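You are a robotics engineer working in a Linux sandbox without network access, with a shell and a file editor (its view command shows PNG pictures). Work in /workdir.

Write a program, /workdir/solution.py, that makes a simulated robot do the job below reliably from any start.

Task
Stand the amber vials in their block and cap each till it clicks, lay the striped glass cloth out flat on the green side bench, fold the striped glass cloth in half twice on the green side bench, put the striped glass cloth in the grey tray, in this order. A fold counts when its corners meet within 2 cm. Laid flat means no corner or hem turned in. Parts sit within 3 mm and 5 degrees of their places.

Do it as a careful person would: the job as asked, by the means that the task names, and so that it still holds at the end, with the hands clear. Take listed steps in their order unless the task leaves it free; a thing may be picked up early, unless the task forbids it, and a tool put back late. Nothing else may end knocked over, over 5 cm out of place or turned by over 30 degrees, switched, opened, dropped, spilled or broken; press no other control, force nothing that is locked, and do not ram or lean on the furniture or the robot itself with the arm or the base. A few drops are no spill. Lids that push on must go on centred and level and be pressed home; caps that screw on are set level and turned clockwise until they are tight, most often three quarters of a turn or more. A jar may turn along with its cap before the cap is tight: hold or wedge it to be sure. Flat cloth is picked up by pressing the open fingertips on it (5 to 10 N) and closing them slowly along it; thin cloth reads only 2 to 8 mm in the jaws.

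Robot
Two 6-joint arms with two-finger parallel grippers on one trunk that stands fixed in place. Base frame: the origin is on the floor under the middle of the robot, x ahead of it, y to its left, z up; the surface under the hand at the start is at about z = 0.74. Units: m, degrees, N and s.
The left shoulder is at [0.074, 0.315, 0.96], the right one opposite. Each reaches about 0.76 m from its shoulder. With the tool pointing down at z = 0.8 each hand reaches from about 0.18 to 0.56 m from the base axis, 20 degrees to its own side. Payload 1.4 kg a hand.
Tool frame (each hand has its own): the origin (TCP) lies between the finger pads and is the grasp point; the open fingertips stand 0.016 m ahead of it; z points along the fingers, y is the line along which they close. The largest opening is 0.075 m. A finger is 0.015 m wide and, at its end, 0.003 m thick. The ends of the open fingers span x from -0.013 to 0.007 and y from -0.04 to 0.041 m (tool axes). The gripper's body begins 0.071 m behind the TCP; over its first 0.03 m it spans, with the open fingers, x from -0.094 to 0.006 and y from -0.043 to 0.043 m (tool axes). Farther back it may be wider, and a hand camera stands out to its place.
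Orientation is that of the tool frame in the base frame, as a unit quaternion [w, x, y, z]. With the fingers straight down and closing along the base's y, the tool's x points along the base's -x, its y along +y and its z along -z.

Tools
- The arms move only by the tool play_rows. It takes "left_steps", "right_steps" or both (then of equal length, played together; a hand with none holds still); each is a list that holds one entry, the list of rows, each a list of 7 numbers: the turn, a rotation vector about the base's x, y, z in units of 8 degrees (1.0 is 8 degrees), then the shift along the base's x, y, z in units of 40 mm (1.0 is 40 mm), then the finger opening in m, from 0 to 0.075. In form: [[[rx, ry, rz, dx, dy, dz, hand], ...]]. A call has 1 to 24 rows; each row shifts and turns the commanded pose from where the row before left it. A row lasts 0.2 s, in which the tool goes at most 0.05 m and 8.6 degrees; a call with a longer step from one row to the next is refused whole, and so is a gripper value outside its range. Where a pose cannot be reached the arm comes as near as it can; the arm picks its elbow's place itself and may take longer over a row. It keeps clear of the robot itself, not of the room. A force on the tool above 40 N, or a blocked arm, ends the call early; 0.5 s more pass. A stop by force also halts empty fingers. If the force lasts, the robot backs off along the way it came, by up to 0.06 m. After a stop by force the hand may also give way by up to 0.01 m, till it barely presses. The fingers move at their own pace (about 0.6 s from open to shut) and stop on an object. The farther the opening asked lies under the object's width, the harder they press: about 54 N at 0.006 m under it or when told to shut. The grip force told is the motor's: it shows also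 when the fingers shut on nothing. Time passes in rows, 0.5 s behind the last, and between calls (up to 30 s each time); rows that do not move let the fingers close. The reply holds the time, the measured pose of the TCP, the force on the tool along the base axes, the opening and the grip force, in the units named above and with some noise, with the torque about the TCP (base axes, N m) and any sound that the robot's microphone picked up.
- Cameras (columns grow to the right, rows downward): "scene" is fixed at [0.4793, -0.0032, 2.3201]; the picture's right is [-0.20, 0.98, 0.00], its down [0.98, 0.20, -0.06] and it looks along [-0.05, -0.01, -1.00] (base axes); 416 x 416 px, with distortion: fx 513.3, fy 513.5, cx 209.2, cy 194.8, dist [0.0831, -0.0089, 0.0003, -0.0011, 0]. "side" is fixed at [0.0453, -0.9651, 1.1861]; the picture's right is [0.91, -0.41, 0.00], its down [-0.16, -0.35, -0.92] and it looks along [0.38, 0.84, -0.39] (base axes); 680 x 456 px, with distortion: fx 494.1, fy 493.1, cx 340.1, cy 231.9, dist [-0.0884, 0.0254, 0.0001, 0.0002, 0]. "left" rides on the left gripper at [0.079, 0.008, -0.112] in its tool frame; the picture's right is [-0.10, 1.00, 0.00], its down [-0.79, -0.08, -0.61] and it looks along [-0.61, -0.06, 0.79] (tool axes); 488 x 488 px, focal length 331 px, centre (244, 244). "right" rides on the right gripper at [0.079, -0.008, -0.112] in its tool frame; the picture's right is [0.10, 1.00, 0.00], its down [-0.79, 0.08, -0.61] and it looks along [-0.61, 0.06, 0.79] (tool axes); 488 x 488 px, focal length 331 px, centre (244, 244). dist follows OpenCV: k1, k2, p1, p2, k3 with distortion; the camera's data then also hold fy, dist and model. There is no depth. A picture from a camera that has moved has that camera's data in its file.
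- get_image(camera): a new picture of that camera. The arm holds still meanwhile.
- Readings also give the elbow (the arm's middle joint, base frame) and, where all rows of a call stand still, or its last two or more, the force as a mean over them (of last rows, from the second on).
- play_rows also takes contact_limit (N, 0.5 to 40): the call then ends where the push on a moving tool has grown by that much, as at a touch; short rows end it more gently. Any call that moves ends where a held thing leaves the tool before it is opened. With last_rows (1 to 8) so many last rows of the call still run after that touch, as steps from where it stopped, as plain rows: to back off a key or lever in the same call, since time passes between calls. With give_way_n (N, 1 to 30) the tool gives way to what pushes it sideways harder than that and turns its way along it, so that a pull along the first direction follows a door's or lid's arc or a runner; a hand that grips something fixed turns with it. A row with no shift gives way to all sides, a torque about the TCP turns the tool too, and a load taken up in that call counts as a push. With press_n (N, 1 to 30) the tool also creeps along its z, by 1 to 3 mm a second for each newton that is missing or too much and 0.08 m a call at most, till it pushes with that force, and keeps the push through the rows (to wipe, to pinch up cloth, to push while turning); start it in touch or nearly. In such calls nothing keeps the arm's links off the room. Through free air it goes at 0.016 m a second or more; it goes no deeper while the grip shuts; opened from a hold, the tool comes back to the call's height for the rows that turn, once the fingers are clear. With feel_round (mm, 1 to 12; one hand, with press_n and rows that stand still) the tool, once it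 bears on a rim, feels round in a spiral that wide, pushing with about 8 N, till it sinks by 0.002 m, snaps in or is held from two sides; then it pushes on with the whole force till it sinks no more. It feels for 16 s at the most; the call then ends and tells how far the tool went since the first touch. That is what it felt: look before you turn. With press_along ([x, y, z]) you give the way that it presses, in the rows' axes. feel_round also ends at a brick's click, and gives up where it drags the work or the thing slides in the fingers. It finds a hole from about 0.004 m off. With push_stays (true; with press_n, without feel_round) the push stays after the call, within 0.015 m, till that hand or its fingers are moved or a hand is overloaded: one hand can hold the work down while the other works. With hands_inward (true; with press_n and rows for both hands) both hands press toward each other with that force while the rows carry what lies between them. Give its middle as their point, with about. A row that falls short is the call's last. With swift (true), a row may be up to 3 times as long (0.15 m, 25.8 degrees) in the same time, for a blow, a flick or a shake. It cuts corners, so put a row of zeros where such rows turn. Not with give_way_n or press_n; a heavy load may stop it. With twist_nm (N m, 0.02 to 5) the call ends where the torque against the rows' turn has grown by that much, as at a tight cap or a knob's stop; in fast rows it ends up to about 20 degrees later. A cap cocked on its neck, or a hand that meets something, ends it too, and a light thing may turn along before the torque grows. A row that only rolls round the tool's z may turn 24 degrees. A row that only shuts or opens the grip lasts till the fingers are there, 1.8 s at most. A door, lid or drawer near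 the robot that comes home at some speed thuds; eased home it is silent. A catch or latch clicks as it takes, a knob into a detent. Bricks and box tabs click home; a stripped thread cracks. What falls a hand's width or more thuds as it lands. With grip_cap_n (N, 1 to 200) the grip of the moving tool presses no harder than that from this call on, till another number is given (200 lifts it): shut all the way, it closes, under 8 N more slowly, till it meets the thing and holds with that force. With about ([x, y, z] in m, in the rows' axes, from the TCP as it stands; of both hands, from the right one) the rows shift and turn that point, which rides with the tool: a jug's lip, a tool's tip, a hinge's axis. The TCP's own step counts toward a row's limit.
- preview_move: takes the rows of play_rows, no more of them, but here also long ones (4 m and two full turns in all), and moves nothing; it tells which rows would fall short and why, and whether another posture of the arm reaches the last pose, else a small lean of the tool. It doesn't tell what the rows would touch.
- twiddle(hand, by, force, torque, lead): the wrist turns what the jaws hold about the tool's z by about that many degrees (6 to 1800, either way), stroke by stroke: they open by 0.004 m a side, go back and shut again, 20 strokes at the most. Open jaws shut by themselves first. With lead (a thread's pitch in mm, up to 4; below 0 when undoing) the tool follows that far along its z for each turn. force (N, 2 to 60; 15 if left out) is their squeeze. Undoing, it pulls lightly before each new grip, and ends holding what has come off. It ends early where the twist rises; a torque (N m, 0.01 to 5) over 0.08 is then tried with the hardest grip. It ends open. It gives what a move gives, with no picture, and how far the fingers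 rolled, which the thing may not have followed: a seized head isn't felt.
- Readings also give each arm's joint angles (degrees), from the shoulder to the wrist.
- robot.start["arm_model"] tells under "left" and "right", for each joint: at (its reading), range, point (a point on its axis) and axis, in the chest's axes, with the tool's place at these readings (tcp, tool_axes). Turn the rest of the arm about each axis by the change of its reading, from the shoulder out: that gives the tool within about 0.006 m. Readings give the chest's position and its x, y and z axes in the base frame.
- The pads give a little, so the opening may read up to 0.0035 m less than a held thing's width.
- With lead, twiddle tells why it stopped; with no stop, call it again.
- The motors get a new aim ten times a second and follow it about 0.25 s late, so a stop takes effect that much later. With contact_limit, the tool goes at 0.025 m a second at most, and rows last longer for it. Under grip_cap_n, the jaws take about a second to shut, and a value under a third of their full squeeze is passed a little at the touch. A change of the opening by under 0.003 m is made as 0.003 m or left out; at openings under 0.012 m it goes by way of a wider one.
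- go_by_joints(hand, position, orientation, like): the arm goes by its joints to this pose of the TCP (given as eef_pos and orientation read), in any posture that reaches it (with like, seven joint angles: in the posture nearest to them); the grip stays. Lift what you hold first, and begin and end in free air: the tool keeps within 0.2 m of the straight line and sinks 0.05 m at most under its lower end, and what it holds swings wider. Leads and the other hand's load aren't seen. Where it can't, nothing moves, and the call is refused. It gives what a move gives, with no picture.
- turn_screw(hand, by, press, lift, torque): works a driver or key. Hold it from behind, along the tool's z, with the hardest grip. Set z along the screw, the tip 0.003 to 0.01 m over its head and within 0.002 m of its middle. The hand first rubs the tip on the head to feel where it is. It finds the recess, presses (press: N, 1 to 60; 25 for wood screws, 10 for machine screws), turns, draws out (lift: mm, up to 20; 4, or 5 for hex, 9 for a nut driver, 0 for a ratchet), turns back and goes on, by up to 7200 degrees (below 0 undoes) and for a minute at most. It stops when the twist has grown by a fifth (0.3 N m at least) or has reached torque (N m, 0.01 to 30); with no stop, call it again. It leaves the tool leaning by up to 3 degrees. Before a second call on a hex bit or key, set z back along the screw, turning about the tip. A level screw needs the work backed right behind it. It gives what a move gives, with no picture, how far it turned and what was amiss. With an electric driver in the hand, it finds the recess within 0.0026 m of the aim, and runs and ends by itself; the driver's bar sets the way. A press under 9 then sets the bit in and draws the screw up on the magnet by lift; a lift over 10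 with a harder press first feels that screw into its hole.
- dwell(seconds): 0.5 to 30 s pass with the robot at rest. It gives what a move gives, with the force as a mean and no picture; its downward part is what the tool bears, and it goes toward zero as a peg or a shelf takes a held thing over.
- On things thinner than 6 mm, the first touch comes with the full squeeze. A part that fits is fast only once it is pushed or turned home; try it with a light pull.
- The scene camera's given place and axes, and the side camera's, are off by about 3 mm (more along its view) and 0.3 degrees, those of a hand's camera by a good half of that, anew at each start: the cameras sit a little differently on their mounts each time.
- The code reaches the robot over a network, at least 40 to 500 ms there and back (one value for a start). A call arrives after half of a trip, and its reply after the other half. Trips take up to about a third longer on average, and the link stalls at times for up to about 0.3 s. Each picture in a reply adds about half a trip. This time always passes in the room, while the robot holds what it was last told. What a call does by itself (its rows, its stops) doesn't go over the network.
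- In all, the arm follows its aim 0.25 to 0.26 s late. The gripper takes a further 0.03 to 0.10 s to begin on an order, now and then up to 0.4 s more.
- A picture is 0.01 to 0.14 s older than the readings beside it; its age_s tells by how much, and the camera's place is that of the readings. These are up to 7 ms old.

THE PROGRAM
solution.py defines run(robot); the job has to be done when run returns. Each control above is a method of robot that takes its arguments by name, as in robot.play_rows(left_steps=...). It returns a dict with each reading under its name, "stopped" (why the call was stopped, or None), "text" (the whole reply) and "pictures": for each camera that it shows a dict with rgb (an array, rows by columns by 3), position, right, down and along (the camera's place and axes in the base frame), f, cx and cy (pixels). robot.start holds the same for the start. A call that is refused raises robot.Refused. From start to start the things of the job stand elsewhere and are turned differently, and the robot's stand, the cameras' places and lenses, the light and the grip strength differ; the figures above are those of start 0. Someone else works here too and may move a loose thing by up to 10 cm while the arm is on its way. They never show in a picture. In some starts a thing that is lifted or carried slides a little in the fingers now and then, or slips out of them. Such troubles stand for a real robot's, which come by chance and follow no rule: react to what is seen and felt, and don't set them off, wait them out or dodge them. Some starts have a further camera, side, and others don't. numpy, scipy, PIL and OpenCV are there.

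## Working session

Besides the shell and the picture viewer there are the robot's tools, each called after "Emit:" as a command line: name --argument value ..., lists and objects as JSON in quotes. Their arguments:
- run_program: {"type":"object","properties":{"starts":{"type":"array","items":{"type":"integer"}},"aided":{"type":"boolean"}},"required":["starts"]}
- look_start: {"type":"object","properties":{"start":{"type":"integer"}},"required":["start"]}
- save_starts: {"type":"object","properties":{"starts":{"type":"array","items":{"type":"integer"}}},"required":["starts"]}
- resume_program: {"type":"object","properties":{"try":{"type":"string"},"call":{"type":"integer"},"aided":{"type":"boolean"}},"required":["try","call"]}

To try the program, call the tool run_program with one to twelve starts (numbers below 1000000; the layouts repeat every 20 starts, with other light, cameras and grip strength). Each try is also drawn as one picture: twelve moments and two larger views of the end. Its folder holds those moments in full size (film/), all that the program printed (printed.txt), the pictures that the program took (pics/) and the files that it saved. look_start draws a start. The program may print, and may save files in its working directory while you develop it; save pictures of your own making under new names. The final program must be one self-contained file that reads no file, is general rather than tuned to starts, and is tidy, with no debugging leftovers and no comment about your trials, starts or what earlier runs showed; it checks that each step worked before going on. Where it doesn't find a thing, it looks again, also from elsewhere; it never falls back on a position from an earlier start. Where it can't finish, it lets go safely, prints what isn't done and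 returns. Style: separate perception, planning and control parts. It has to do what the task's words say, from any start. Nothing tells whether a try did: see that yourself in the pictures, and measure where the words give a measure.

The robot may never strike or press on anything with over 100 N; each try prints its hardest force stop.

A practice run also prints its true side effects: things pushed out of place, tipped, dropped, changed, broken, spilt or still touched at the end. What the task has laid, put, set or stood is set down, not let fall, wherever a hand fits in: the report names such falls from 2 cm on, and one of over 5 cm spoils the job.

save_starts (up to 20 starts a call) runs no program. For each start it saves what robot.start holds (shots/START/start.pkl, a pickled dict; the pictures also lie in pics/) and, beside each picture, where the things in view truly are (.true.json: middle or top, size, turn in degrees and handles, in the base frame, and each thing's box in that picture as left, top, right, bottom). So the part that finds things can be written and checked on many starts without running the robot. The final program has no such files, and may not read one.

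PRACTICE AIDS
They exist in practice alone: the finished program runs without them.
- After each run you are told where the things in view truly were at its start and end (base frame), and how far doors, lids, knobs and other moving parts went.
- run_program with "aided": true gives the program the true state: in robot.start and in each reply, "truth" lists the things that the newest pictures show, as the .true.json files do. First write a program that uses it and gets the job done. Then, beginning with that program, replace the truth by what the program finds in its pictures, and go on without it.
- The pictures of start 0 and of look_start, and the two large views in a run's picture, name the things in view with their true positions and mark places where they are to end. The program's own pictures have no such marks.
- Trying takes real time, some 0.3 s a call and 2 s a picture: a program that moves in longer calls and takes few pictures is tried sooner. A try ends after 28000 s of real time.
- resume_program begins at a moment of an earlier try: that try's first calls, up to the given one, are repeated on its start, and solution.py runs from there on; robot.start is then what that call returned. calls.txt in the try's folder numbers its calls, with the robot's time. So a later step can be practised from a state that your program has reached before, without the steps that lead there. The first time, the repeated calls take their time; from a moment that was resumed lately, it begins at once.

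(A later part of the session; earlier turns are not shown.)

```bash
cd /workdir; cat src/c_uplan.py src/d_ucloth.py
```

```text
# =====================================================================================================
# Planning: holding cloth. A place is (x, y, z, heading, tilt, roll) of a hand's fingertips.
# =====================================================================================================

TIP = vec(0.003, 0.0, 0.016)
AHEAD, LEFT = vec(1, 0, 0), vec(0, 1, 0)
SIDE = {"left": 1.0, "right": -1.0}
MOST_TWIST, PINCH_TILT, CLEAN_CORNER = 108.0, 18.0, 0.8


def other(hand):
    return HANDS[1 - HANDS.index(hand)]


def shifted(place, by):
    return place + np.r_[by, 0, 0, 0]


def least_angle(model, tips, axes_at, least, most):
    """The angle nearest to zero at which the arm reaches all these tips with these axes, or None."""
    def reached(angle):
        R = axes_at(angle)
        return all(model.margin(tip - R @ TIP, R) > 4 for tip in tips)

    good = next((angle for angle in sorted(range(least, most + 1, 5), key=abs) if reached(angle)), None)
    if good:
        bad = good - 5 * np.sign(good)
        for _ in range(4):
            good, bad = ((good + bad) / 2, bad) if reached((good + bad) / 2) else (good, (good + bad) / 2)
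    return good


def bench_place(model, point, heading, tilt=PINCH_TILT, roll=0.0):
    """The place on this point with a tilt as near to the wished one as the arm reaches, or None."""
    tips = [at_height(point + out * direction(model.radial(point)), BENCH_Z + up) for out, up in ((0.012, 0.02), (-0.015, -0.004))]
    extra = least_angle(model, tips, lambda angle: tool_axes(heading, tilt + angle, roll), -45, int(50 - tilt))
    return None if extra is None else vec(*point[:3], heading, tilt + extra, roll)


def nearest_heading(model, point, heading):
    """The heading or its opposite, whichever twists the wrist less."""
    return model.radial(point) + wrap(2 * (heading - model.radial(point))) / 2


def leaning(model, tip, axes):
    """The pose with the fingertips here and these axes, but leaning away from the arm's base as far as it must."""
    axis = np.cross(direction(model.radial(tip)), UP)

    def axes_at(angle):
        return rot(np.radians(angle) * axis) @ axes

    angle = least_angle(model, [tip], axes_at, -40, 45 if tip[2] < BENCH_Z + 0.04 else 100)
    return None if angle is None else (tip - axes_at(angle) @ TIP, axes_at(angle))


def carry_pose(model, place):
    return leaning(model, place[:3], tool_axes(*place[3:]))


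def moved(model, pose, by):
    """The pose shifted by so much, leaning if it must."""
    p, R = pose
    return leaning(model, p + R @ TIP + by, R) or (p + by, R)


def turned(model, point, heading, tilt=0.0):
    """The place at this point whose heading is as near to the given one as the wrist allows."""
    radial = model.radial(point)
    return vec(*point, radial + np.clip(heading - radial, -MOST_TWIST, MOST_TWIST), tilt, 0)


def reachable(model, places):
    return all(carry_pose(model, place) is not None for a, b in zip(places, places[1:]) for place in np.linspace(a, b, 4))


def plan_carry(model, start, stops, counts):
    """Poses from the start pose through the places, with so many rows from each to the next; None if out of reach."""
    places = np.vstack([np.linspace(a, b, count + 1)[1:] for a, b, count in zip(stops, stops[1:], counts)])
    poses = [carry_pose(model, place) for place in np.vstack([stops[0], places])]
    if any(pose is None for pose in poses):
        return None
    first = rotvec(start[1] @ poses[0][1].T)
    fade = min(1 + np.degrees(norm(first)) / 5, len(places))
    axes = [rot(first * max(1 - row / fade, 0)) @ R for row, (_, R) in enumerate(poses)][1:]
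    return [(place[:3] - R @ TIP, R) for place, R in zip(places, axes)]


def plan_pinch(model, room, point, wish, turn=0.0):
    """(cost, place) for a pinch at the point that closes about across the wished heading and is then turned by so much."""
    cloud, best = hand_cloud(model, 0.06), (np.inf, None)
    for change, flip in ((change, flip) for change in sorted(range(-90, 91, 15), key=abs) for flip in (0, 180)):
        twist = wrap(wish + change + flip - model.radial(point))
        cost = (change / 30) ** 2 + abs(twist) / 300 + max(abs(twist) - 100, abs(twist + turn) - 100, 0) / 20
        place = bench_place(model, point, model.radial(point) + twist) if cost < best[0] else None
        if place is not None and point[0] - 0.022 * abs(direction(place[3])[1]) > room.wall - BENCH_DEPTH + 0.003:
            gap = room.clearance(point + (cloud - TIP) @ tool_axes(*place[3:]).T)
            cost += abs(place[4] - PINCH_TILT) / 25 + (place[4] < 10) + (3 * max(1 - gap / 0.01, 0)) ** 2
            best = (cost, place) if cost < best[0] else best
    return best


class Nip:
    """A grip on both layers at an edge: one fingertip pins them, and the other sweeps the edge up against it."""

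    def __init__(self, model, edge, inward):
        self.wide, self.depth = OPT["nip"], OPT["nip"] - OPT["margin"]
        heading, self.sweep = bearing(inward) - 90, (self.wide / 2 + 0.005) * inward
        middle, roll = edge + (self.depth - self.wide / 2) * inward + 0.001 * UP, np.degrees(0.0025 / self.wide)
        places = [bench_place(model, point, heading, roll=roll) for point in (middle, middle + self.sweep)]
        self.place = None if any(place is None for place in places) else vec(*middle, *max(places, key=lambda place: place[4])[3:])


class Stroke:
    """Smooths a corner: one fingertip skims outward over it and comes down near its end, the other follows."""

    RUN_UP = 0.04

    def __init__(self, model, room, end, way):
        self.way, self.place, least, self.wide = way, None, 12.0, OPT["span"]
        last, cloud = end - (self.wide / 2 + 0.0015) * way, hand_cloud(model, self.wide)
        for heading in (model.radial(last) + wrap(bearing(way) + turn - model.radial(last)) for turn in (90, -90)):
            places = [bench_place(model, point, heading, 8.0) for point in (last, last - self.RUN_UP * way)]
            if all(place is not None for place in places):
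                tilt = max((place[4] for place in places), key=lambda tilt: abs(tilt - 8.0))
                gap = room.clearance(last + (cloud - TIP) @ tool_axes(heading, tilt).T)
                cost = abs(tilt - 8.0) / 10 + abs(heading - model.radial(last)) / 100 + (4 * max(1 - gap / 0.01, 0)) ** 2
                if cost < least:
                    self.place, least = vec(*last, heading, tilt, 0), cost


class Scoop:
    """A flat grip on a crease: the hand lies on its side, and the lower fingertip goes under the crease's bulge."""

    WIDE, ROLL, UNDER, RUN_UP = 0.045, 42.0, 0.016, 0.028

    def __init__(self, model, edge, inward):
        heading, self.inward = bearing(inward) - 90, inward
        self.half = (self.WIDE / 2 + 0.003) * tool_axes(heading, 0, self.ROLL)[:, 1]
        self.place = bench_place(model, edge + self.UNDER * inward + self.half, heading, 0.0, self.ROLL)


def plan_slide(model, mark, handle, heading, goal):
    """(share, poses) for sliding a landmark by this point of it toward the goal: all the way if one grip reaches, else half."""
    for share in (1.0, 0.5):
        steps = np.linspace(mark.pose, mark.pose + share * (goal - mark.pose), 9)
        turn = nearest_heading(model, steps[4], heading + np.degrees(steps[4, 2])) - np.degrees(steps[4, 2])
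        for tilt in sorted(range(-15, 46, 5), key=abs):
            poses = [exact_pose(vec(*mark.placed(handle, (*step, 0)), np.degrees(step[2]) + turn, tilt, 0)) for step in steps]
            if min(model.margin(p + z * UP, R) for p, R in poses for z in (0, 0.07)) > 3:
                return share, poses
    return 0.0, None


def plan_turnover(start, end, apex, lean):
    """Places for carrying an end of the cloth over onto the other end, the fingers coming to point back at the crease."""
    return [start + share * (end - start) + (0, 0, height, 0, 0, -share * lean)
            for share, height in ((0.25, 0.63 * apex), (0.5, apex), (0.75, 0.67 * apex), (0.92, 0.042), (1, 0.011))]


def plan_stow(tray):
    """Places for drawing the folded cloth by its crease over the tray's rim and along its floor."""
    return [vec(*tray.placed((along, -0.004, BENCH_Z + height)), np.degrees(tray.pose[2]) - 90, 0, roll) for along, height, roll in
            ((0.22, OPT["over"], 42), (0.1, OPT["over"], 42), (-0.06, 0.04, 32), (-0.11, 0.018, 25))]


def plan_lay(end, way, top, run, lean=0.0):
    """Places for laying what hangs from this height, as the fingertips go so far along the way to the end.

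    The path is shallowest where the cloth touches down, so that its hem trails and does not curl under."""
    roll = lean * np.sign(np.cross(way, direction(end[3]))[2])
    return [shifted(end, height * UP - back * way) + (0, 0, 0, 0, 0, share * roll) for back, height, share in
            ((run, top, 0), (0.55 * run + 0.014, 0.64 * top + 0.01, 0), (0.03, 0.027, 0.9), (0, 0.008 + 0.0002 * lean, 1))]


def exact_pose(place):
    R = tool_axes(*place[3:])
    return place[:3] - R @ TIP, R


def arm_gap(models, places):
    """The least distance between the two arms with the fingertips at these places or close over them."""
    gaps = []
    for height in (0.0, 0.06):
        left, right = (models[h].balls(*exact_pose(shifted(places[h], height * UP))) for h in HANDS)
        gaps.append((np.linalg.norm(left[:, None, :3] - right[:, :3], axis=2) - left[:, 3:] - right[:, 3]).min())
    return min(gaps)


# =====================================================================================================
# Planning: where to take the cloth next in order to spread it
# =====================================================================================================

class Grasp:
    """Tips of the cloth to be pinched, {hand: tip}. For a long edge, side is 1 if the cloth lies beyond it, else -1."""

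    def __init__(self, merit, tips, side=0):
        self.merit, self.tips, self.side, self.turn_over = merit, tips, side, False

    def turn(self, hand):
        """How far the hand must turn, after the pinch, for the cloth to hang untwisted from left to right."""
        tip, across = self.tips[hand], self.tips[other(hand)].point - self.tips[hand].point
        return wrap(-90 * SIDE[hand] - bearing(tip.long if self.side and tip.is_corner() and tip.long @ across > 0 else across))


def tip_pairs(seen):
    return [dict(left=a, right=b) for a in seen.tips for b in seen.tips if a.point[1] - b.point[1] > 0.2]


def edge_grasps(seen):
    """The long edges that show: by two like corners, or by a corner and the tip toward which its hem runs."""
    for tips in tip_pairs(seen):
        corner, end = sorted(tips.values(), key=lambda tip: -tip.match)
        way, length = unit(end.point - corner.point), norm(end.point - corner.point)
        if not corner.is_corner() or not 0.28 < length < 0.505:
            continue
        across = np.cross(unit(tips["left"].point - tips["right"].point), UP)
        side = np.sign((corner.short - corner.long * (corner.short @ way)) @ across)
        hem = max(seen.shows_hem(corner.point, end.point, side * across),
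                  seen.shows_hem(corner.point, corner.point + 0.33 * corner.long, corner.short) - 0.2)
        askew = np.degrees(np.arccos(np.clip(corner.long @ way, -1, 1)))
        if end.is_corner() and end.red_hem == corner.red_hem and end.long @ way < 0 and askew < 60 and hem > 0.1:
            yield Grasp(1 + corner.match + 2 * end.match + hem / 2 - 2 * abs(length - CLOTH_LENGTH), tips, side)
        elif end.match < 0.8 and askew < 25 and hem > 0.4 and length > 0.34:
            yield Grasp(corner.match + hem - 5 * abs(length - CLOTH_LENGTH) - askew / 50, tips, side)


def far_grasps(seen):
    """Pairs of tips that lie far apart."""
    return [Grasp(10 * length + 0.4 * sum(tip.is_corner() for tip in tips.values()), tips) for tips in tip_pairs(seen)
            for length in [norm(tips["left"].point - tips["right"].point)] if length > 0.32]


def single_grasps(seen, models, last):
    """Single tips: corners and those that stick out far, but not the one that was held last."""
    middle = seen.cells.mean(axis=0)
    return [Grasp(10 * norm(tip.point - (middle if last is None else last)) + tip.is_corner(), {hand: tip})
            for tip in seen.tips for hand in [min(HANDS, key=lambda hand: models[hand].distance(tip.point))]]


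def unfolding_grasps(quad):
    """For a cloth that lies folded, the free corners of its top layer."""
    left, right = (min(quad.seen.tips, key=lambda tip: norm(tip.point - corner)) for corner in quad.corners[[3, 2]])
    return [Grasp(0, dict(left=left, right=right), -1)] * quad.is_folded(1) + [Grasp(0, dict(left=left))] * quad.is_folded(2)


def handy_grasps(seen, models):
    """Any places along the outline, the better the nearer they are to the middle of a hand's reach."""
    tips = [Tip(seen, number) for number in range(0, len(seen.outline), 30)]
    return [Grasp(-10 * norm(tip.point - models[hand].middle), {hand: tip}) for tip in tips for hand in HANDS]


class SpreadPlan:
    """Chooses the grasps that take the cloth from a heap to a diagonal, to a long edge, and by its edges till it lies flat."""

    def __init__(self, models):
        self.models, self.held, self.shunned = models, None, []
        self.widest, self.stale, self.diagonals, self.misses, self.steps = 0.0, 0, 0, 0, 0
        self.open_looks, self.free, self.flawed, self.wide = 0, np.zeros(4), np.zeros(4), None

    def is_done(self, quad):
        """Whether the cloth lies flat. The longer it has been worked on, the less sharply its corners need show."""
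        self.open_looks += quad.is_open()
        self.flawed = np.where(self.free, 1.5, self.flawed) * (quad.matches < CLEAN_CORNER) * quad.is_open()
        self.free = np.zeros(4)
        return quad.is_flat(np.interp(self.open_looks, (4, 10), (CLEAN_CORNER, 0.55)))

    def stuck_corner(self, quad):
        """The number of a corner that stays turned in although it has hung free, or None."""
        number = int(np.argmin(np.where(self.flawed >= 1, quad.matches, 2)))
        if self.flawed[number] < 1 or np.sort(quad.matches)[2] < 0.55:
            return None
        self.flawed[number] -= 0.5 + (self.flawed[number] < 1.2)
        return number

    def best_of(self, grasps, room):
        """(grasp, {hand: place}) for the best of the grasps that the hands can make, or None."""
        def worth(grasp):
            return grasp.merit - sum(norm(tip.point - point) < 0.025 for tip in grasp.tips.values() for point in self.shunned) / 2

        best = (-np.inf, None)
        for grasp in sorted(grasps, key=worth, reverse=True)[:8]:
            if worth(grasp) > best[0]:
                plans = {hand: plan_pinch(self.models[hand], room, tip.point + 0.62 * self.wide * tip.inward, bearing(tip.inward),
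                                          grasp.turn(hand) if len(grasp.tips) > 1 else 0.0) for hand, tip in grasp.tips.items()}
                places, cost = {hand: plan[1] for hand, plan in plans.items()}, sum(plan[0] for plan in plans.values())
                if cost < 25 and (len(places) == 1 or arm_gap(self.models, places) > 0.012) and worth(grasp) - cost / 15 > best[0]:
                    best = (worth(grasp) - cost / 15, (grasp, places))
        return best[1]

    def choose(self, quad, room):
        """(grasp, {hand: place}) for the next step, or None. Sets how wide the fingers are to open."""
        seen, fresh = quad.seen, self.steps == self.misses
        self.widest, self.stale = max(self.widest, seen.area), 0 if seen.area > self.widest + 0.04 else self.stale + 1
        self.steps, self.wide = self.steps + 1, OPT["top"] + 0.006 * self.misses
        choice = self.best_of(unfolding_grasps(quad), room) if fresh and self.misses < 2 else None
        if choice is not None:
            return choice
        self.wide = 0.045 + 0.012 * (self.misses % 3)
        edges = [grasp for grasp in edge_grasps(seen) if self.stale < (9 if seen.area > 0.88 else 4 if grasp.merit > 2 else 3)]
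        pairs = far_grasps(seen) if self.diagonals < 2 and (not fresh or seen.area > 0.4) else []
        for grasps in (edges, pairs, single_grasps(seen, self.models, self.held)):
            choice = choice or self.best_of(grasps, room)
        return choice or self.best_of(handy_grasps(seen, self.models), room)

    def worked(self, grasp, held):
        self.widest, self.diagonals = self.widest * abs(grasp.side), (self.diagonals + 1) * (len(grasp.tips) > 1 and not grasp.side)
        self.held, self.misses, self.shunned, self.free = held, 0, [], vec(-1, -1, 1, 1) * grasp.side > 0

    def failed(self, grasp):
        self.misses, self.shunned = self.misses + 1, self.shunned + [tip.point for tip in grasp.tips.values()]


class Fingertips:
    """Pinches cloth, carries it and lets it go."""

    def __init__(self, arms):
        self.arms, self.angles = arms, {hand: np.zeros(3) for hand in HANDS}

    def place(self, hand):
        p, R = self.arms.goal[hand]
        return vec(*(p + R @ TIP), *self.angles[hand])

    def tip(self, hand):
        p, R = self.arms.pose(hand)
        return p + R @ TIP

    def apart(self):
        return norm(self.tip("left") - self.tip("right"))

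    def holds(self, hand):
        return self.arms.jaws[hand] == 0 and self.arms.opening(hand) > 0.0002

    def through(self, stations, speed):
        stopped = self.arms.through(stations, speed=speed)
        if stopped:
            raise Trouble("the hands were stopped: " + stopped)

    def go(self, poses, jaws=OPEN):
        """Takes empty hands to {hand: pose}, well above all that is on the bench."""
        arms, height = self.arms, BENCH_Z + 0.12

        def high(hand, pose):
            return pose if pose[0][2] > height - 0.01 else moved(arms.model[hand], pose, (height - pose[0][2]) * UP)

        stations = [{h: high(h, arms.goal[h]) for h in poses if arms.goal[h][0][2] <= height - 0.01},
                    {h: (*high(h, pose), jaws) for h, pose in poses.items()},
                    {h: pose for h, pose in poses.items() if pose[0][2] <= height - 0.01}]
        self.through([station for station in stations if station], 0.22)

    def park(self, *hands):
        self.go({hand: lookout(self.arms.model[hand], 45, 45) for hand in hands})

    def carry(self, *stops, speed=0.15):
        """Moves hands that hold the cloth through stops, each {hand: place}."""
        arms, hands = self.arms, list(stops[0])
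        places = {h: np.array([self.place(h)] + [stop[h] for stop in stops]) for h in hands}
        steps = [np.diff(places[h], axis=0) for h in hands]
        seconds = np.max([np.maximum(np.linalg.norm(s[:, :3], axis=1) / speed, np.linalg.norm(s[:, 3:], axis=1) / 35)
                          for s in steps], axis=0)
        counts = np.maximum(np.ceil(seconds / ROW_TIME), 1).astype(int)
        poses = {h: plan_carry(arms.model[h], arms.goal[h], places[h], counts) for h in hands}
        if any(track is None for track in poses.values()):
            note(places)
            raise Trouble("a place is out of reach")
        self.angles.update({h: places[h][-1, 3:] for h in hands})
        stopped = arms.follow({h: [(p, R, 0.0) for p, R in poses[h]] for h in hands})
        if stopped:
            raise Trouble("the hands were stopped: " + stopped)
        if not all(map(self.holds, hands)):
            raise Trouble("the cloth slipped out of the fingers")

    def over(self, places, height):
        """The poses at this height over {hand: place}."""
        poses = {h: exact_pose(place) for h, place in places.items()}
        return {h: (p + height * UP, R) if height < 0.021 else moved(self.arms.model[h], (p, R), height * UP)
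                for h, (p, R) in poses.items()}

    def hover(self, places, wide):
        """Brings the open fingertips close over {hand: place}."""
        self.go(self.over(places, 0.05), wide)
        self.through([self.over(places, 0.015)], 0.1)
        self.arms.settle(*places, within=0.002)

    def rub(self, places, first, last, newtons, sweep=0 * UP):
        """Presses the fingertips down, slowly changes their opening, and lifts them a little.

        Two hands meanwhile move along the line between them, so that they neither pull nor push the cloth there."""
        arms, drift = self.arms, dict.fromkeys(places, sweep)
        for hand in places if len(places) > 1 else ():
            way = unit((places[other(hand)] - places[hand])[:3])
            drift[hand] = (first - last) / 2 * abs(direction(places[hand][3] + 90) @ way) * way
        done = 0.0
        for _ in range(3):
            poses = self.over({h: shifted(place, done * drift[h]) for h, place in places.items()}, -0.001)
            stopped = arms.through([{h: (*pose, first + done * (last - first)) for h, pose in poses.items()}], speed=0.04)
            stopped = stopped or arms.push({h: -newtons * UP for h in places}, rows=2)
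            note("  pressed", *[(h[0], np.round((self.tip(h) - places[h][:3]) * 1e3), np.round(places[h][3:5]), float(arms.force(h)[2])) for h in places])
            parts = np.r_[np.linspace(done, 1, int((1 - done) * abs(last - first) / 0.007) + 2)[1:], 1, 1, 1, 1]
            stopped = stopped or arms.send({h: [(arms.told[h][0] + (s - done) * drift[h], arms.told[h][1], first + s * (last - first))
                                                for s in parts] for h in places})
            if not stopped or "held thing" not in stopped:
                break
            done = max(np.clip((arms.opening(h) - first) / (last - first), 0, 1) for h in places)
            done = 1.0 if done > 0.75 else done
        if stopped:
            arms.hold(dict.fromkeys(places, last), rows=4)
        self.through([self.over({h: shifted(place, drift[h]) for h, place in places.items()}, 0.02)], 0.06)
        self.angles.update({h: place[3:] for h, place in places.items()})

    def pinch(self, places, wide, newtons=8.0, sweep=0 * UP):
        if any(place is None for place in places.values()):
            raise Trouble("the cloth is out of reach")
        mark_places(places)
        self.hover(places, wide)
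        self.rub(places, wide, 0.0, newtons, sweep)
        note("  lifted", *[(h[0], self.arms.opening(h)) for h in places])
        if not all(map(self.holds, places)):
            raise Trouble("the fingers did not catch the cloth")

    def stroke(self, hand, stroke, height, newtons, rows=3, closure=0.0):
        """Skims outward at this height and presses the fingertips down at the end."""
        arms, place = self.arms, {hand: stroke.place}
        before = {hand: shifted(stroke.place, -stroke.RUN_UP * stroke.way)}
        mark_places(place)
        self.hover(before, stroke.wide)
        self.through([self.over(before, height)], 0.04)
        arms.settle(hand, within=0.0015)
        low = self.tip(hand)[2]
        self.through([self.over(place, height)], 0.04)
        high = self.tip(hand)[2]
        self.through([self.over(place, 0.0)], 0.04)
        arms.push({hand: -newtons * UP}, rows=2)
        note("  skim %.1f %.1f" % (1e3 * (low - BENCH_Z), 1e3 * (high - BENCH_Z)), np.round((self.tip(hand) - stroke.place[:3]) * 1e3), np.round(stroke.place[3:5]))
        openings = [stroke.wide - share * closure for share in (0.5, *[1] * rows, 0.5, 0, 0)]
        arms.send({hand: [(*arms.told[hand], opening) for opening in openings]})
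        self.through([self.over(place, 0.02)], 0.06)

    def scoop(self, hand, scoop):
        """Slides one fingertip along the bench under a crease, and shuts the other on it."""
        arms, place, wide = self.arms, scoop.place, scoop.WIDE
        if place is None:
            raise Trouble("the cloth is out of reach")
        before = {hand: shifted(place, -scoop.RUN_UP * scoop.inward)}
        self.hover(before, wide)
        self.through([self.over(before, 0.001)], 0.04)
        arms.push({hand: -3 * UP}, rows=2)
        p, R = arms.told[hand]
        track = [(p + s * scoop.RUN_UP * scoop.inward, R, wide) for s in (0.25, 0.5, 0.75, 1, 1)]
        track += [(track[-1][0] - s * scoop.half, R, (1 - s) * wide) for s in (0.15, 0.3, 0.45, 0.6, 0.8, 1, 1, 1, 1)]
        if arms.send({hand: track}):
            arms.hold({hand: 0.0}, rows=4)
        self.through([self.over({hand: shifted(place, -scoop.half)}, 0.02)], 0.06)
        self.angles[hand] = place[3:]
        note("  lifted", arms.opening(hand))
        if not self.holds(hand):
            raise Trouble("the fingers did not catch the cloth")

    def smooth_out(self, hands, wide):
        """Lets go of cloth that is held just over the bench, and draws out the pleat that the pinch made."""
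        places = {h: bench_place(self.arms.model[h], at_height(self.place(h), BENCH_Z), *self.angles[h][:2]) for h in hands}
        if any(place is None for place in places.values()):
            return self.release(*hands)
        self.through([self.over(places, 0.008)], 0.06)
        self.rub(places, 0.0, wide, 5.0)

    def part(self):
        """Moves each hand out to its own side, away from the other."""
        for hand in HANDS:
            p, R = self.arms.told[hand]
            self.arms.send({hand: [(p + 0.045 * SIDE[hand] * LEFT + 0.01 * UP, R, self.arms.jaws[hand])]})
            self.arms.relax(hand)

    def release(self, *hands):
        """Opens the fingers and draws them back."""
        arms = self.arms
        arms.send({h: [(*arms.told[h], opening) for opening in (0.008, 0.016, 0.025)] for h in hands})
        arms.through([{h: moved(arms.model[h], arms.goal[h], 0.02 * UP - 0.035 * arms.goal[h][1][:, 2]) for h in hands}], speed=0.1)
```

```bash
cd /workdir; cat src/b_ucloth.py src/b_cam.py
```

```text
# =====================================================================================================
# Perception: the cloth
# =====================================================================================================

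CLOTH_LENGTH, CLOTH_WIDTH, STRIPE_WIDTH, STRIPE_PITCH = 0.474, 0.336, 0.009, 0.056
VIAL_TOP = BLOCK_TOP + 0.04


def heap_posts(views, survey):
    """The crumpled cloth as posts: the largest patch where no picture shows the bare bench or a landmark."""
    near, y = survey.bench.pose[0], survey.block.pose[1]
    plan = Plan((near + 0.01, y - 0.7), (near + BENCH_DEPTH - 0.01, y + 0.1), 0.008)
    levels = np.array([greenness(view, plan.pixels(view, BENCH_Z + 0.004)) for view in views])
    mask = np.any(levels < 0.4, axis=0) & ~np.any(levels > 0.6, axis=0)
    mask &= ~survey.block.covers(plan.xy, BLOCK_SIZE, 0.015) & ~survey.tray.covers(plan.xy, TRAY_SIZE, 0.02)
    depth = ndimage.distance_transform_edt(largest(ndimage.binary_opening(mask, iterations=2))) * plan.cell
    return [(*plan.xy[i, j], 0.004, BENCH_Z + min(1.2 * depth[i, j], 0.07)) for i, j in np.argwhere(depth > 0)
            if depth[i, j] < 0.02 or i % 2 == j % 2 == 0]


def shows_cloth(view, in_tray):
    """Per pixel, 1 on the cloth and 0 on the green bench and on dark things; the tray differs by its cool colour."""
    levels = [1 - view.green / view.bench_green, view.light - view.bench_light + 1.7]
    return np.clip(np.min(levels + [(view.red + view.amber + 0.05) / 0.1] * in_tray, axis=0), 0, 1)


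def prism(points, top):
    return np.array([at_height(point, z) for point in points for z in (BENCH_Z, top)])


def hide_vials(view, block):
    for centre in block.placed(hole_centres()):
        view.hide(prism(circle(CAP.radius, 8)[0] + centre, VIAL_TOP), 2)


class ClothMap:
    """The cloth seen from above, pieced together from pictures."""

    def __init__(self, views, survey, in_tray=False):
        near, block, tray = survey.bench.pose[0], survey.block, survey.tray
        self.survey, self.in_tray = survey, in_tray
        plan = self.plan = Plan((near + 0.002, max(survey.ends[0], -0.8)), (near + BENCH_DEPTH - 0.01, min(survey.ends[1], 0.8)), 0.002)
        z, weights, layers = BENCH_Z + (0.008 if in_tray else 0.002), [], []
        for view in map(copy.copy, views):
            view.clear = view.clear.copy()
            hide_vials(view, block)
            view.hide(prism(block.placed(rectangle(BLOCK_SIZE, 0, 1.0, 0)[0]), BLOCK_TOP), 2)
            if not in_tray:
                view.hide(prism(tray.placed(rectangle(TRAY_SIZE, 0, 1.0, 0.008)[0]), TRAY_TOP), 2)
            inside = cv2.distanceTransform(np.pad(view.clear, 1).astype(np.uint8), cv2.DIST_L2, 3)[1:-1, 1:-1]
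            images = np.dstack([inside, shows_cloth(view, in_tray), view.red]).astype(np.float32)
            seen = cv2.remap(images, plan.pixels(view, z).astype(np.float32), None, cv2.INTER_LINEAR)
            height, spread = view.position[2] - z, np.sum((plan.xy - view.position[:2]) ** 2, axis=-1)
            weights.append(np.clip(seen[..., 0] / 15 - 0.07, 0, 1) ** 2 * height ** 6 / (height ** 2 + spread) ** 5)
            layers.append(np.moveaxis(seen[..., 1:], -1, 0))
        weights, layers = np.array(weights), np.array(layers)
        self.known = weights.max(axis=0) > 0
        self.cover, self.red = np.sum(weights[:, None] * layers, axis=0) / np.maximum(weights.sum(axis=0), 1e-12)
        solid = ndimage.binary_dilation(ndimage.binary_erosion(self.cover > 0.5, iterations=3), iterations=10)
        labels, count = ndimage.label(ndimage.binary_opening(solid & (self.cover > 0.5)))
        striped = np.bincount(labels[self.red > 0.25], minlength=count + 2)[1:]
        self.mask = ndimage.binary_fill_holes(labels == striped.argmax() + 1) & (striped.max() > 60)
        self.cells = np.pad(plan.xy[self.mask], ((0, 0), (0, 1)), constant_values=BENCH_Z)
        self.area = len(self.cells) * plan.cell ** 2 / (CLOTH_LENGTH * CLOTH_WIDTH)
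        rims = cv2.findContours(self.mask.astype(np.uint8), cv2.RETR_EXTERNAL, cv2.CHAIN_APPROX_NONE)[0]
        self.outline = np.array([plan.point(index[::-1]) for rim in rims for index in rim[:, 0]]).reshape(-1, 3)

    def at(self, layer, points):
        return ndimage.map_coordinates(layer.astype(np.float32), self.plan.index(points).T, order=1)

    def found(self):
        return self.area > 0.03

    def unseen_rim(self):
        """The points of the outline beyond which the pictures show nothing."""
        rim, survey = self.outline, self.survey
        beside = survey.tray.covers(rim, TRAY_SIZE, 0.02) & (not self.in_tray) | survey.block.covers(rim, BLOCK_SIZE, 0.025)
        return rim[(self.at(ndimage.binary_dilation(~self.known, iterations=2), rim) > 0.5) & ~beside]

    def inward(self, point, radius=0.05):
        """The direction from a point of the outline into the cloth."""
        return unit(self.cells[np.linalg.norm(self.cells - point, axis=1) < radius].mean(axis=0) - point)

    @cached_property
    def tips(self):
        """The places where the outline turns sharply outward or touches its hull."""
        rim = self.outline
        back, on = (unit_rows(np.roll(rim, shift, axis=0) - rim) for shift in (11, -11))
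        hollow = self.at(self.mask, rim + 0.008 * unit_rows(back + on)) < 0.5
        sharpness = np.sum(back * on, axis=1) - 2 * hollow + np.linspace(0, 1e-6, len(rim))
        numbers = list(np.nonzero((sharpness > -0.7) & (sharpness == ndimage.maximum_filter1d(sharpness, 25, mode="wrap")))[0])
        for point in cv2.approxPolyDP(cv2.convexHull(rim[:, :2].astype(np.float32)), 0.008, True)[:, 0]:
            distances = np.linalg.norm(rim[:, :2] - point, axis=1)
            numbers += [distances.argmin()] * bool(distances[numbers].min(initial=1.0) > 0.03)
        return [Tip(self, number) for number in numbers]

    @cached_property
    def stripes(self):
        """The points that lie on stripes, and the stripes' bearings there."""
        slope = np.gradient(ndimage.gaussian_filter(np.clip(self.red, 0, 0.6), 1.0))
        doubled = ndimage.gaussian_filter((slope[0] + 1j * slope[1]) ** 2, 2.5)
        on = self.mask & (self.red > 0.25)
        return self.cells[on[self.mask]], np.degrees(np.angle(-doubled[on])) / 2

    def shows_hem(self, start, end, inward):
        """How much of the strip along this line has only stripes that run along it, as beside a long edge on top."""
        (points, bearings), length = self.stripes, norm(end - start)
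        share, depth = (points - start) @ (end - start) / length ** 2, (points - start) @ inward
        parallel, strip = np.abs(wrap(2 * (bearings - bearing(end - start)))) < 50, (depth > -0.015) & (depth < 0.08)
        one_stripe = STRIPE_WIDTH * 0.14 * length / self.plan.cell ** 2
        good, bad = (np.histogram(share[strip & which], 6, (0.08, 0.92))[0] / one_stripe for which in (parallel, ~parallel))
        return np.mean((good > 0.45) & (bad < np.maximum(0.35, 0.6 * good))) - 0.5 * bad.mean()

    def span(self, point, way, reach=0.35):
        """How far back and how far on the line through a point of the cloth stays on it."""
        steps = np.arange(-reach, reach, 0.0005)
        cover = np.where(ndimage.binary_erosion(self.mask, iterations=2), 1, self.cover)
        return steps[np.nonzero(largest(self.at(cover, point + steps[:, None] * way) > 0.5) | (np.abs(steps) < 0.0004))[0][[0, -1]]]


class Tip:
    """A place where the outline sticks out, and how well it matches a corner of the cloth that lies open."""

    def __init__(self, seen, number):
        rim = np.roll(seen.outline, -number, axis=0)
        self.point, self.inward, self.match = rim[0], seen.inward(rim[0]), 0.0
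        self.long = self.short = self.red_hem = None
        legs = [part[:np.argmax(far > 0.055)][4:] for part in (rim, rim[::-1]) for far in [np.linalg.norm(part - rim[0], axis=1)]]
        if min(map(len, legs)) < 8:
            return
        middles = [leg.mean(axis=0) for leg in legs]
        ways = [unit(np.linalg.svd(leg - middle)[2][0]) for leg, middle in zip(legs, middles)]
        ways = [way * np.sign(way @ (middle - rim[0])) for way, middle in zip(ways, middles)]
        skew = abs(np.degrees(np.arcsin(np.clip(ways[0] @ ways[1], -1, 1))))
        if skew > 35 or unit(ways[0] + ways[1]) @ self.inward < 0.5:
            return
        vertex = middles[0] + ways[0] * np.linalg.lstsq(np.column_stack([ways[0], -ways[1]]), middles[1] - middles[0], rcond=None)[0][0]
        crooked = max(np.std(np.cross(leg, way)[:, 2]) for leg, way in zip(legs, ways))
        u, v = (grid.reshape(-1, 1) for grid in np.meshgrid(np.arange(0.006, 0.056, 0.004), np.arange(0.002, 0.072, 0.002)))
        fits = []
        for long, red_hem, shift in np.ndindex(2, 2, 3):
            first = (STRIPE_PITCH - STRIPE_WIDTH / 2, STRIPE_WIDTH / 2)[red_hem] + 0.003 * (shift - 1)
            stripes = np.exp(-(((v[:, 0] - first + STRIPE_PITCH / 2) % STRIPE_PITCH - STRIPE_PITCH / 2) / 0.005) ** 2) * (red_hem | (v[:, 0] > 0.02))
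            red = np.clip(seen.at(seen.red, vertex + u * ways[long] + v * ways[1 - long]), 0.1, 0.5)
            fits.append((np.corrcoef(stripes, red + 1e-9 * u[:, 0])[0, 1], long, red_hem))
        likeness, long, red_hem = max(fits)
        self.long, self.short, self.red_hem = ways[long], ways[1 - long], bool(red_hem)
        self.match = likeness - max(skew - 10, 0) / 100 - 100 * max(crooked - 0.0012, 0) - 25 * max(norm(vertex - rim[0]) - 0.005, 0)
        if self.is_corner():
            self.inward = unit(self.long + self.short)

    def is_corner(self):
        return self.match > 0.55


class Quad:
    """The cloth's outline as four corners: near left, near right, far right and far left."""

    def __init__(self, seen):
        self.seen, rim = seen, seen.outline
        points, bearings = seen.stripes
        turn = np.degrees(np.angle(np.exp(4j * np.radians(bearings)).sum())) / 4
        self.ahead, self.left = direction(turn), direction(turn + 90)
        self.stripes_across = np.mean(np.abs(wrap(2 * (bearings - turn))) > 90) > 0.5
        numbers = [int(np.argmax(rim @ direction(turn + angle))) for angle in (135, 225, 315, 45)]
        self.corners = rim[numbers]
        self.centre = self.corners.mean(axis=0)
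        self.sides = np.linalg.norm(np.roll(self.corners, -1, axis=0) - self.corners, axis=1)
        self.size = np.ptp(rim @ self.ahead), np.ptp(rim @ self.left)
        self.matches = np.array([max((tip.match for tip in seen.tips if norm(tip.point - corner) < 0.015), default=0.0)
                                 for corner in self.corners])
        chords = self.corners[:, :2].astype(np.float32)
        offsets = np.array([-cv2.pointPolygonTest(chords, (float(x), float(y)), True) for x, y, _ in rim])
        self.bulge, self.dent = offsets.max(), -offsets.min()

    def end(self, side):
        """The middle of the left (1) or right (-1) end, and the way inward from there."""
        near, far = self.corners[[0, 3] if side > 0 else [1, 2]]
        inward = unit(np.cross(near - far, UP)) * -side
        points = (near + far) / 2 + 0.03 * inward + np.linspace(-0.02, 0.02, 5)[:, None] * unit(near - far)
        return points[2] + np.median([self.seen.span(point, inward)[0] for point in points]) * inward, inward

    def hem_middle(self, side):
        """As end, for the open cloth. The middle is found by the stripe that runs beside it, away from the red hem."""
        seen, (point, inward) = self.seen, self.end(side)
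        to_red_hem = np.sign((seen.stripes[0].mean(axis=0) - self.centre) @ self.ahead) * self.ahead
        line = point + np.arange(-0.028, 0.02, 0.0005)[:, None] * to_red_hem
        red = np.mean([seen.at(seen.red, line + depth * inward) for depth in (0.014, 0.02, 0.026)], axis=0)
        return line[ndimage.gaussian_filter1d(red, 5).argmax()] + STRIPE_WIDTH / 2 * to_red_hem, inward

    def true_corner(self, number):
        """Where this corner ought to lie, and the way out to it."""
        across, along, opposite = self.corners[[3 - number, number ^ 1, number ^ 2]]
        long, short = unit(across - opposite), unit(along - opposite)
        ideal, outward = across + along - opposite, unit(long + short)
        inside = ideal - 0.08 * outward
        rim = inside + self.seen.span(inside, outward)[1] * outward
        return (self.corners[number] if self.matches[number] > 0.7 else rim + np.clip((ideal - rim) @ outward, 0.008, 0.025) * outward), outward

    def is_open(self):
        """Whether most of the cloth lies open, its long side from left to right."""
        return self.seen.area > 0.88 and self.stripes_across

    def is_flat(self, least_match):
        short = np.abs(self.sides - np.tile((CLOTH_LENGTH, CLOTH_WIDTH), 2)) / np.tile((0.025, 0.02), 2)
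        return self.seen.area > 0.94 and short.max() < 1 and self.matches.min() > least_match and self.bulge < 0.015 and self.dent < 0.02

    def is_folded(self, times):
        """Whether the outline is roughly that of the cloth folded in half so many times."""
        excess = np.array(self.size) - (CLOTH_WIDTH / 2, CLOTH_LENGTH / times)
        return bool(self.stripes_across and -0.04 < excess.min() and excess.max() < 0.06 and self.seen.area > 0.4 / times)

    def mismatch(self, times):
        """How far the outline is from that of a fold whose corners meet; up to 1 they do."""
        seen, centre = self.seen, self.centre
        (right, left), (near, far) = seen.span(centre, self.left), seen.span(centre, self.ahead)
        depths = np.array([np.ptp(seen.span(centre + along * self.left, self.ahead)) for along in np.linspace(right + 0.02, left - 0.02, 5)])
        ends = np.array([seen.span(centre + along * self.ahead, self.left) for along in np.linspace(near + 0.02, far - 0.02, 3)])
        depth, length, least_match = ((0.166, 0.477, 0.8), (0.174, 0.237, 0.6))[times - 1]
        note("  measures", np.round(depths * 1e3), np.round(np.ptp(ends, axis=1) * 1e3), np.round((ends[2] - ends[0]) * 1e3), np.round(np.array(self.size) * 1e3), np.round(self.matches, 2), round(self.bulge * 1e3))
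        return max(np.abs(depths - depth).max() / 0.008, np.abs(np.ptp(ends, axis=1) - length).max() / 0.008,
                   np.abs(ends[2] - ends[0]).max() / (0.007 * times), (np.array(self.size) - (depth, length)).max() / 0.01,
                   (1 - self.matches[2:].min()) / (1 - least_match), self.bulge / 0.015)


# =====================================================================================================
# Perception: cameras, colours and edges
# =====================================================================================================

class View:
    """A picture with its camera's lens and pose (axes: right, down, along as columns)."""

    range = 3.0

    def __init__(self, picture):
        self.rgb = np.asarray(picture["rgb"])
        self.position = np.array(picture["position"], float)
        axes = np.column_stack([picture["right"], picture["down"], picture["along"]])
        self.axes = Rotation.from_matrix(axes).as_matrix()
        self.focal = vec(picture["f"], picture.get("fy", picture["f"]))
        self.centre = vec(picture["cx"], picture["cy"]) - 0.5
        self.dist = np.array(picture.get("dist", np.zeros(5)), float)
        self.clear = np.ones(self.rgb.shape[:2], np.float32)
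        self.measure_colours()

    def measure_colours(self):
        """Logarithms of brightness and of colour ratios, the latter freed of the camera's cast by the bench's colour."""
        logs = np.log(cv2.GaussianBlur(self.rgb.astype(np.float32), (0, 0), 0.6) + 8.0)
        self.light = logs.mean(axis=2)
        self.green = logs[..., 1] - 0.5 * (logs[..., 0] + logs[..., 2])
        self.bench_green = float(np.clip(np.percentile(self.green[self.clear > 0], 90), 0.17, 0.26))
        bench = (self.green > 0.75 * self.bench_green) & (self.green < 0.3) & (self.clear > 0)
        warm = logs[..., 0] - logs[..., 2]
        self.bench_light = float(np.median(self.light[bench] if bench.sum() > 500 else self.light))
        warm -= np.median(warm[bench]) + 0.07 if bench.sum() > 500 else 0.0
        self.red, self.amber = warm / 2 - self.green, warm / 2 + self.green

    def hide(self, points, border):
        """Marks the picture of a convex thing as telling nothing."""
        shape = np.zeros(self.clear.shape, np.uint8)
        if ((points - self.position) @ self.axes[:, 2]).min() > 0.02:
            cv2.fillConvexPoly(shape, cv2.convexHull(np.round(self.project(points)).astype(np.int32)), 1)
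            self.clear[cv2.dilate(shape, np.ones((2 * border + 1,) * 2, np.uint8)) > 0] = 0

    def project(self, points, pose=None):
        position, axes = pose or (self.position, self.axes)
        local = (np.asarray(points, float) - position) @ axes
        xy = local[..., :2] / np.maximum(local[..., 2:], 1e-3)
        return self.distort(xy) * self.focal + self.centre

    def distort(self, xy):
        if not self.dist.any():
            return xy
        k1, k2, p1, p2, k3 = self.dist
        x, y = xy[..., 0], xy[..., 1]
        r2 = np.minimum(x * x + y * y, 2.0)
        gain = 1 + r2 * (k1 + r2 * (k2 + r2 * k3))
        return np.stack([x * gain + 2 * p1 * x * y + p2 * (r2 + 2 * x * x),
                         y * gain + 2 * p2 * x * y + p1 * (r2 + 2 * y * y)], axis=-1)

    def rays(self, pixels):
        seen = (np.asarray(pixels, float) - self.centre) / self.focal
        xy = seen
        for _ in range(6):
            xy = xy + seen - self.distort(xy)
        return np.concatenate([xy, np.ones_like(xy[..., :1])], axis=-1) @ self.axes.T

    def on_plane(self, pixels, z):
        rays = self.rays(pixels)
        return self.position + rays * (z - self.position[2]) / np.minimum(rays[..., 2:], -1e-3)


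class HandView(View):
    """A hand camera's picture. Its pose follows the arm's calibration; the gripper is masked out."""

    range = 0.8

    def __init__(self, picture, model, opening, border=7):
        super().__init__(picture)
        self.model, self.opening, self.play = model, opening, np.zeros(6)
        tool = self.axes @ model.seat[1].T
        self.joints = model.solve(self.position - tool @ model.seat[0], tool)[0]
        for slab in gripper_slabs(opening):
            cv2.fillConvexPoly(self.clear, cv2.convexHull(self.project(slab, model.true_seat()).astype(np.int32)), 0)
        self.clear[380:] = 0
        self.clear = cv2.erode(self.clear, np.ones((2 * border + 1,) * 2, np.uint8))
        self.measure_colours()
        self.refresh()

    def refresh(self):
        self.tool = self.model.pose(self.joints + self.play)
        self.position, self.axes = self.model.camera(*self.tool)
        return self


def sample(image, pixels, outside=0.0):
    pixels = np.asarray(pixels, float)
    return ndimage.map_coordinates(image, [pixels[..., 1], pixels[..., 0]], order=1, cval=outside)


def greenness(view, pixels):
    """1 on the bare bench, 0 on things that are not green, nan where the picture does not tell."""
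    level = np.clip(sample(view.green, pixels) / view.bench_green, 0.0, 1.0)
    return np.where(sample(view.clear, pixels) > 0.99, level, np.nan)


class Plan:
    """A square grid over the bench, for seeing pictures from above."""

    def __init__(self, low, high, cell):
        self.low, self.cell = np.asarray(low, float)[:2], cell
        self.xy = np.stack(np.meshgrid(*(np.arange(low[i], high[i], cell) for i in (0, 1)), indexing="ij"), axis=-1)

    def pixels(self, view, z):
        return view.project(np.dstack([self.xy, np.full(self.xy.shape[:2], z)]))

    def point(self, index, z=BENCH_Z):
        return at_height(self.low + np.asarray(index, float) * self.cell, z)

    def index(self, points):
        return (np.asarray(points, float)[..., :2] - self.low) / self.cell


def trace_edges(view, image, points, normals, reach, tangents=None):
    """Searches across a projected outline for where the image rises outward, or a list of images changes either way.

    Gives those pixels, the directions of the search and which of them were found."""
    start = view.project(points)
    along = view.project(points + 1e-4 * (np.cross(UP, normals) if tangents is None else tangents)) - start
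    across = along[:, ::-1] * (1, -1) / np.maximum(np.linalg.norm(along, axis=1, keepdims=True), 1e-9)
    across *= np.sign(np.sum((view.project(points + 1e-4 * normals) - start) * across, axis=1))[:, None]
    steps = np.arange(-reach - 1.0, reach + 1.01, 0.5)
    pixels = start[:, None] + steps[None, :, None] * across[:, None]
    values = np.array([sample(layer, pixels) for layer in (image if isinstance(image, list) else [image])])
    rise = values[..., 4:] - values[..., :-4]
    rise = np.linalg.norm(rise, axis=0) if isinstance(image, list) else rise[0]
    best = rise.argmax(axis=1)
    inner = np.clip(best, 1, rise.shape[1] - 2)
    a, b, c = (rise[np.arange(len(points)), inner + k] for k in (-1, 0, 1))
    offset = steps[2:-2][inner] + 0.25 * np.clip((a - c) / np.minimum(a - 2 * b + c, -1e-6), -1, 1)
    found = (b > 0.06) & (best == inner) & (sample(view.clear, pixels).min(axis=1) > 0.99)
    return start + offset[:, None] * across, across, found


def largest(mask):
    labels, count = ndimage.label(mask)
    return labels == np.argmax(np.bincount(labels.ravel())[1:]) + 1 if count else mask


def peaks(score, least, apart, most):
    """Indices of the highest local maxima."""
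    found = np.argwhere((score >= least) & (score == ndimage.maximum_filter(score, 2 * apart + 1)))
    return found[np.argsort(-score[tuple(found.T)])[:most]]


def find_fingertips(views):
    """Pixels of the two open fingertips, which stand dark at the same place in all these pictures of one hand."""
    light = np.percentile([v.light for v in views], 75, axis=0).astype(np.float32)
    tips = []
    for u, v in np.round(views[0].project(FINGERTIPS, views[0].model.seat)).astype(int):
        patch = cv2.resize(light[v - 28:v + 32, u - 30:u + 30], None, fx=4, fy=4, interpolation=cv2.INTER_CUBIC)
        labels = ndimage.label(patch < (np.percentile(patch, 3) + np.median(patch[:60])) / 2)[0]
        rows, columns = np.nonzero(labels == np.argmax(np.bincount(labels[-1], minlength=2)[1:]) + 1)
        if len(rows) < 500 or rows.min() == 0:
            return None
        end = rows < rows.min() + 32
        tips.append((vec(columns[end].mean(), rows[end].mean()) + 0.5) / 4 - 0.5 + (u - 30, v - 28))
    return np.array(tips)
```

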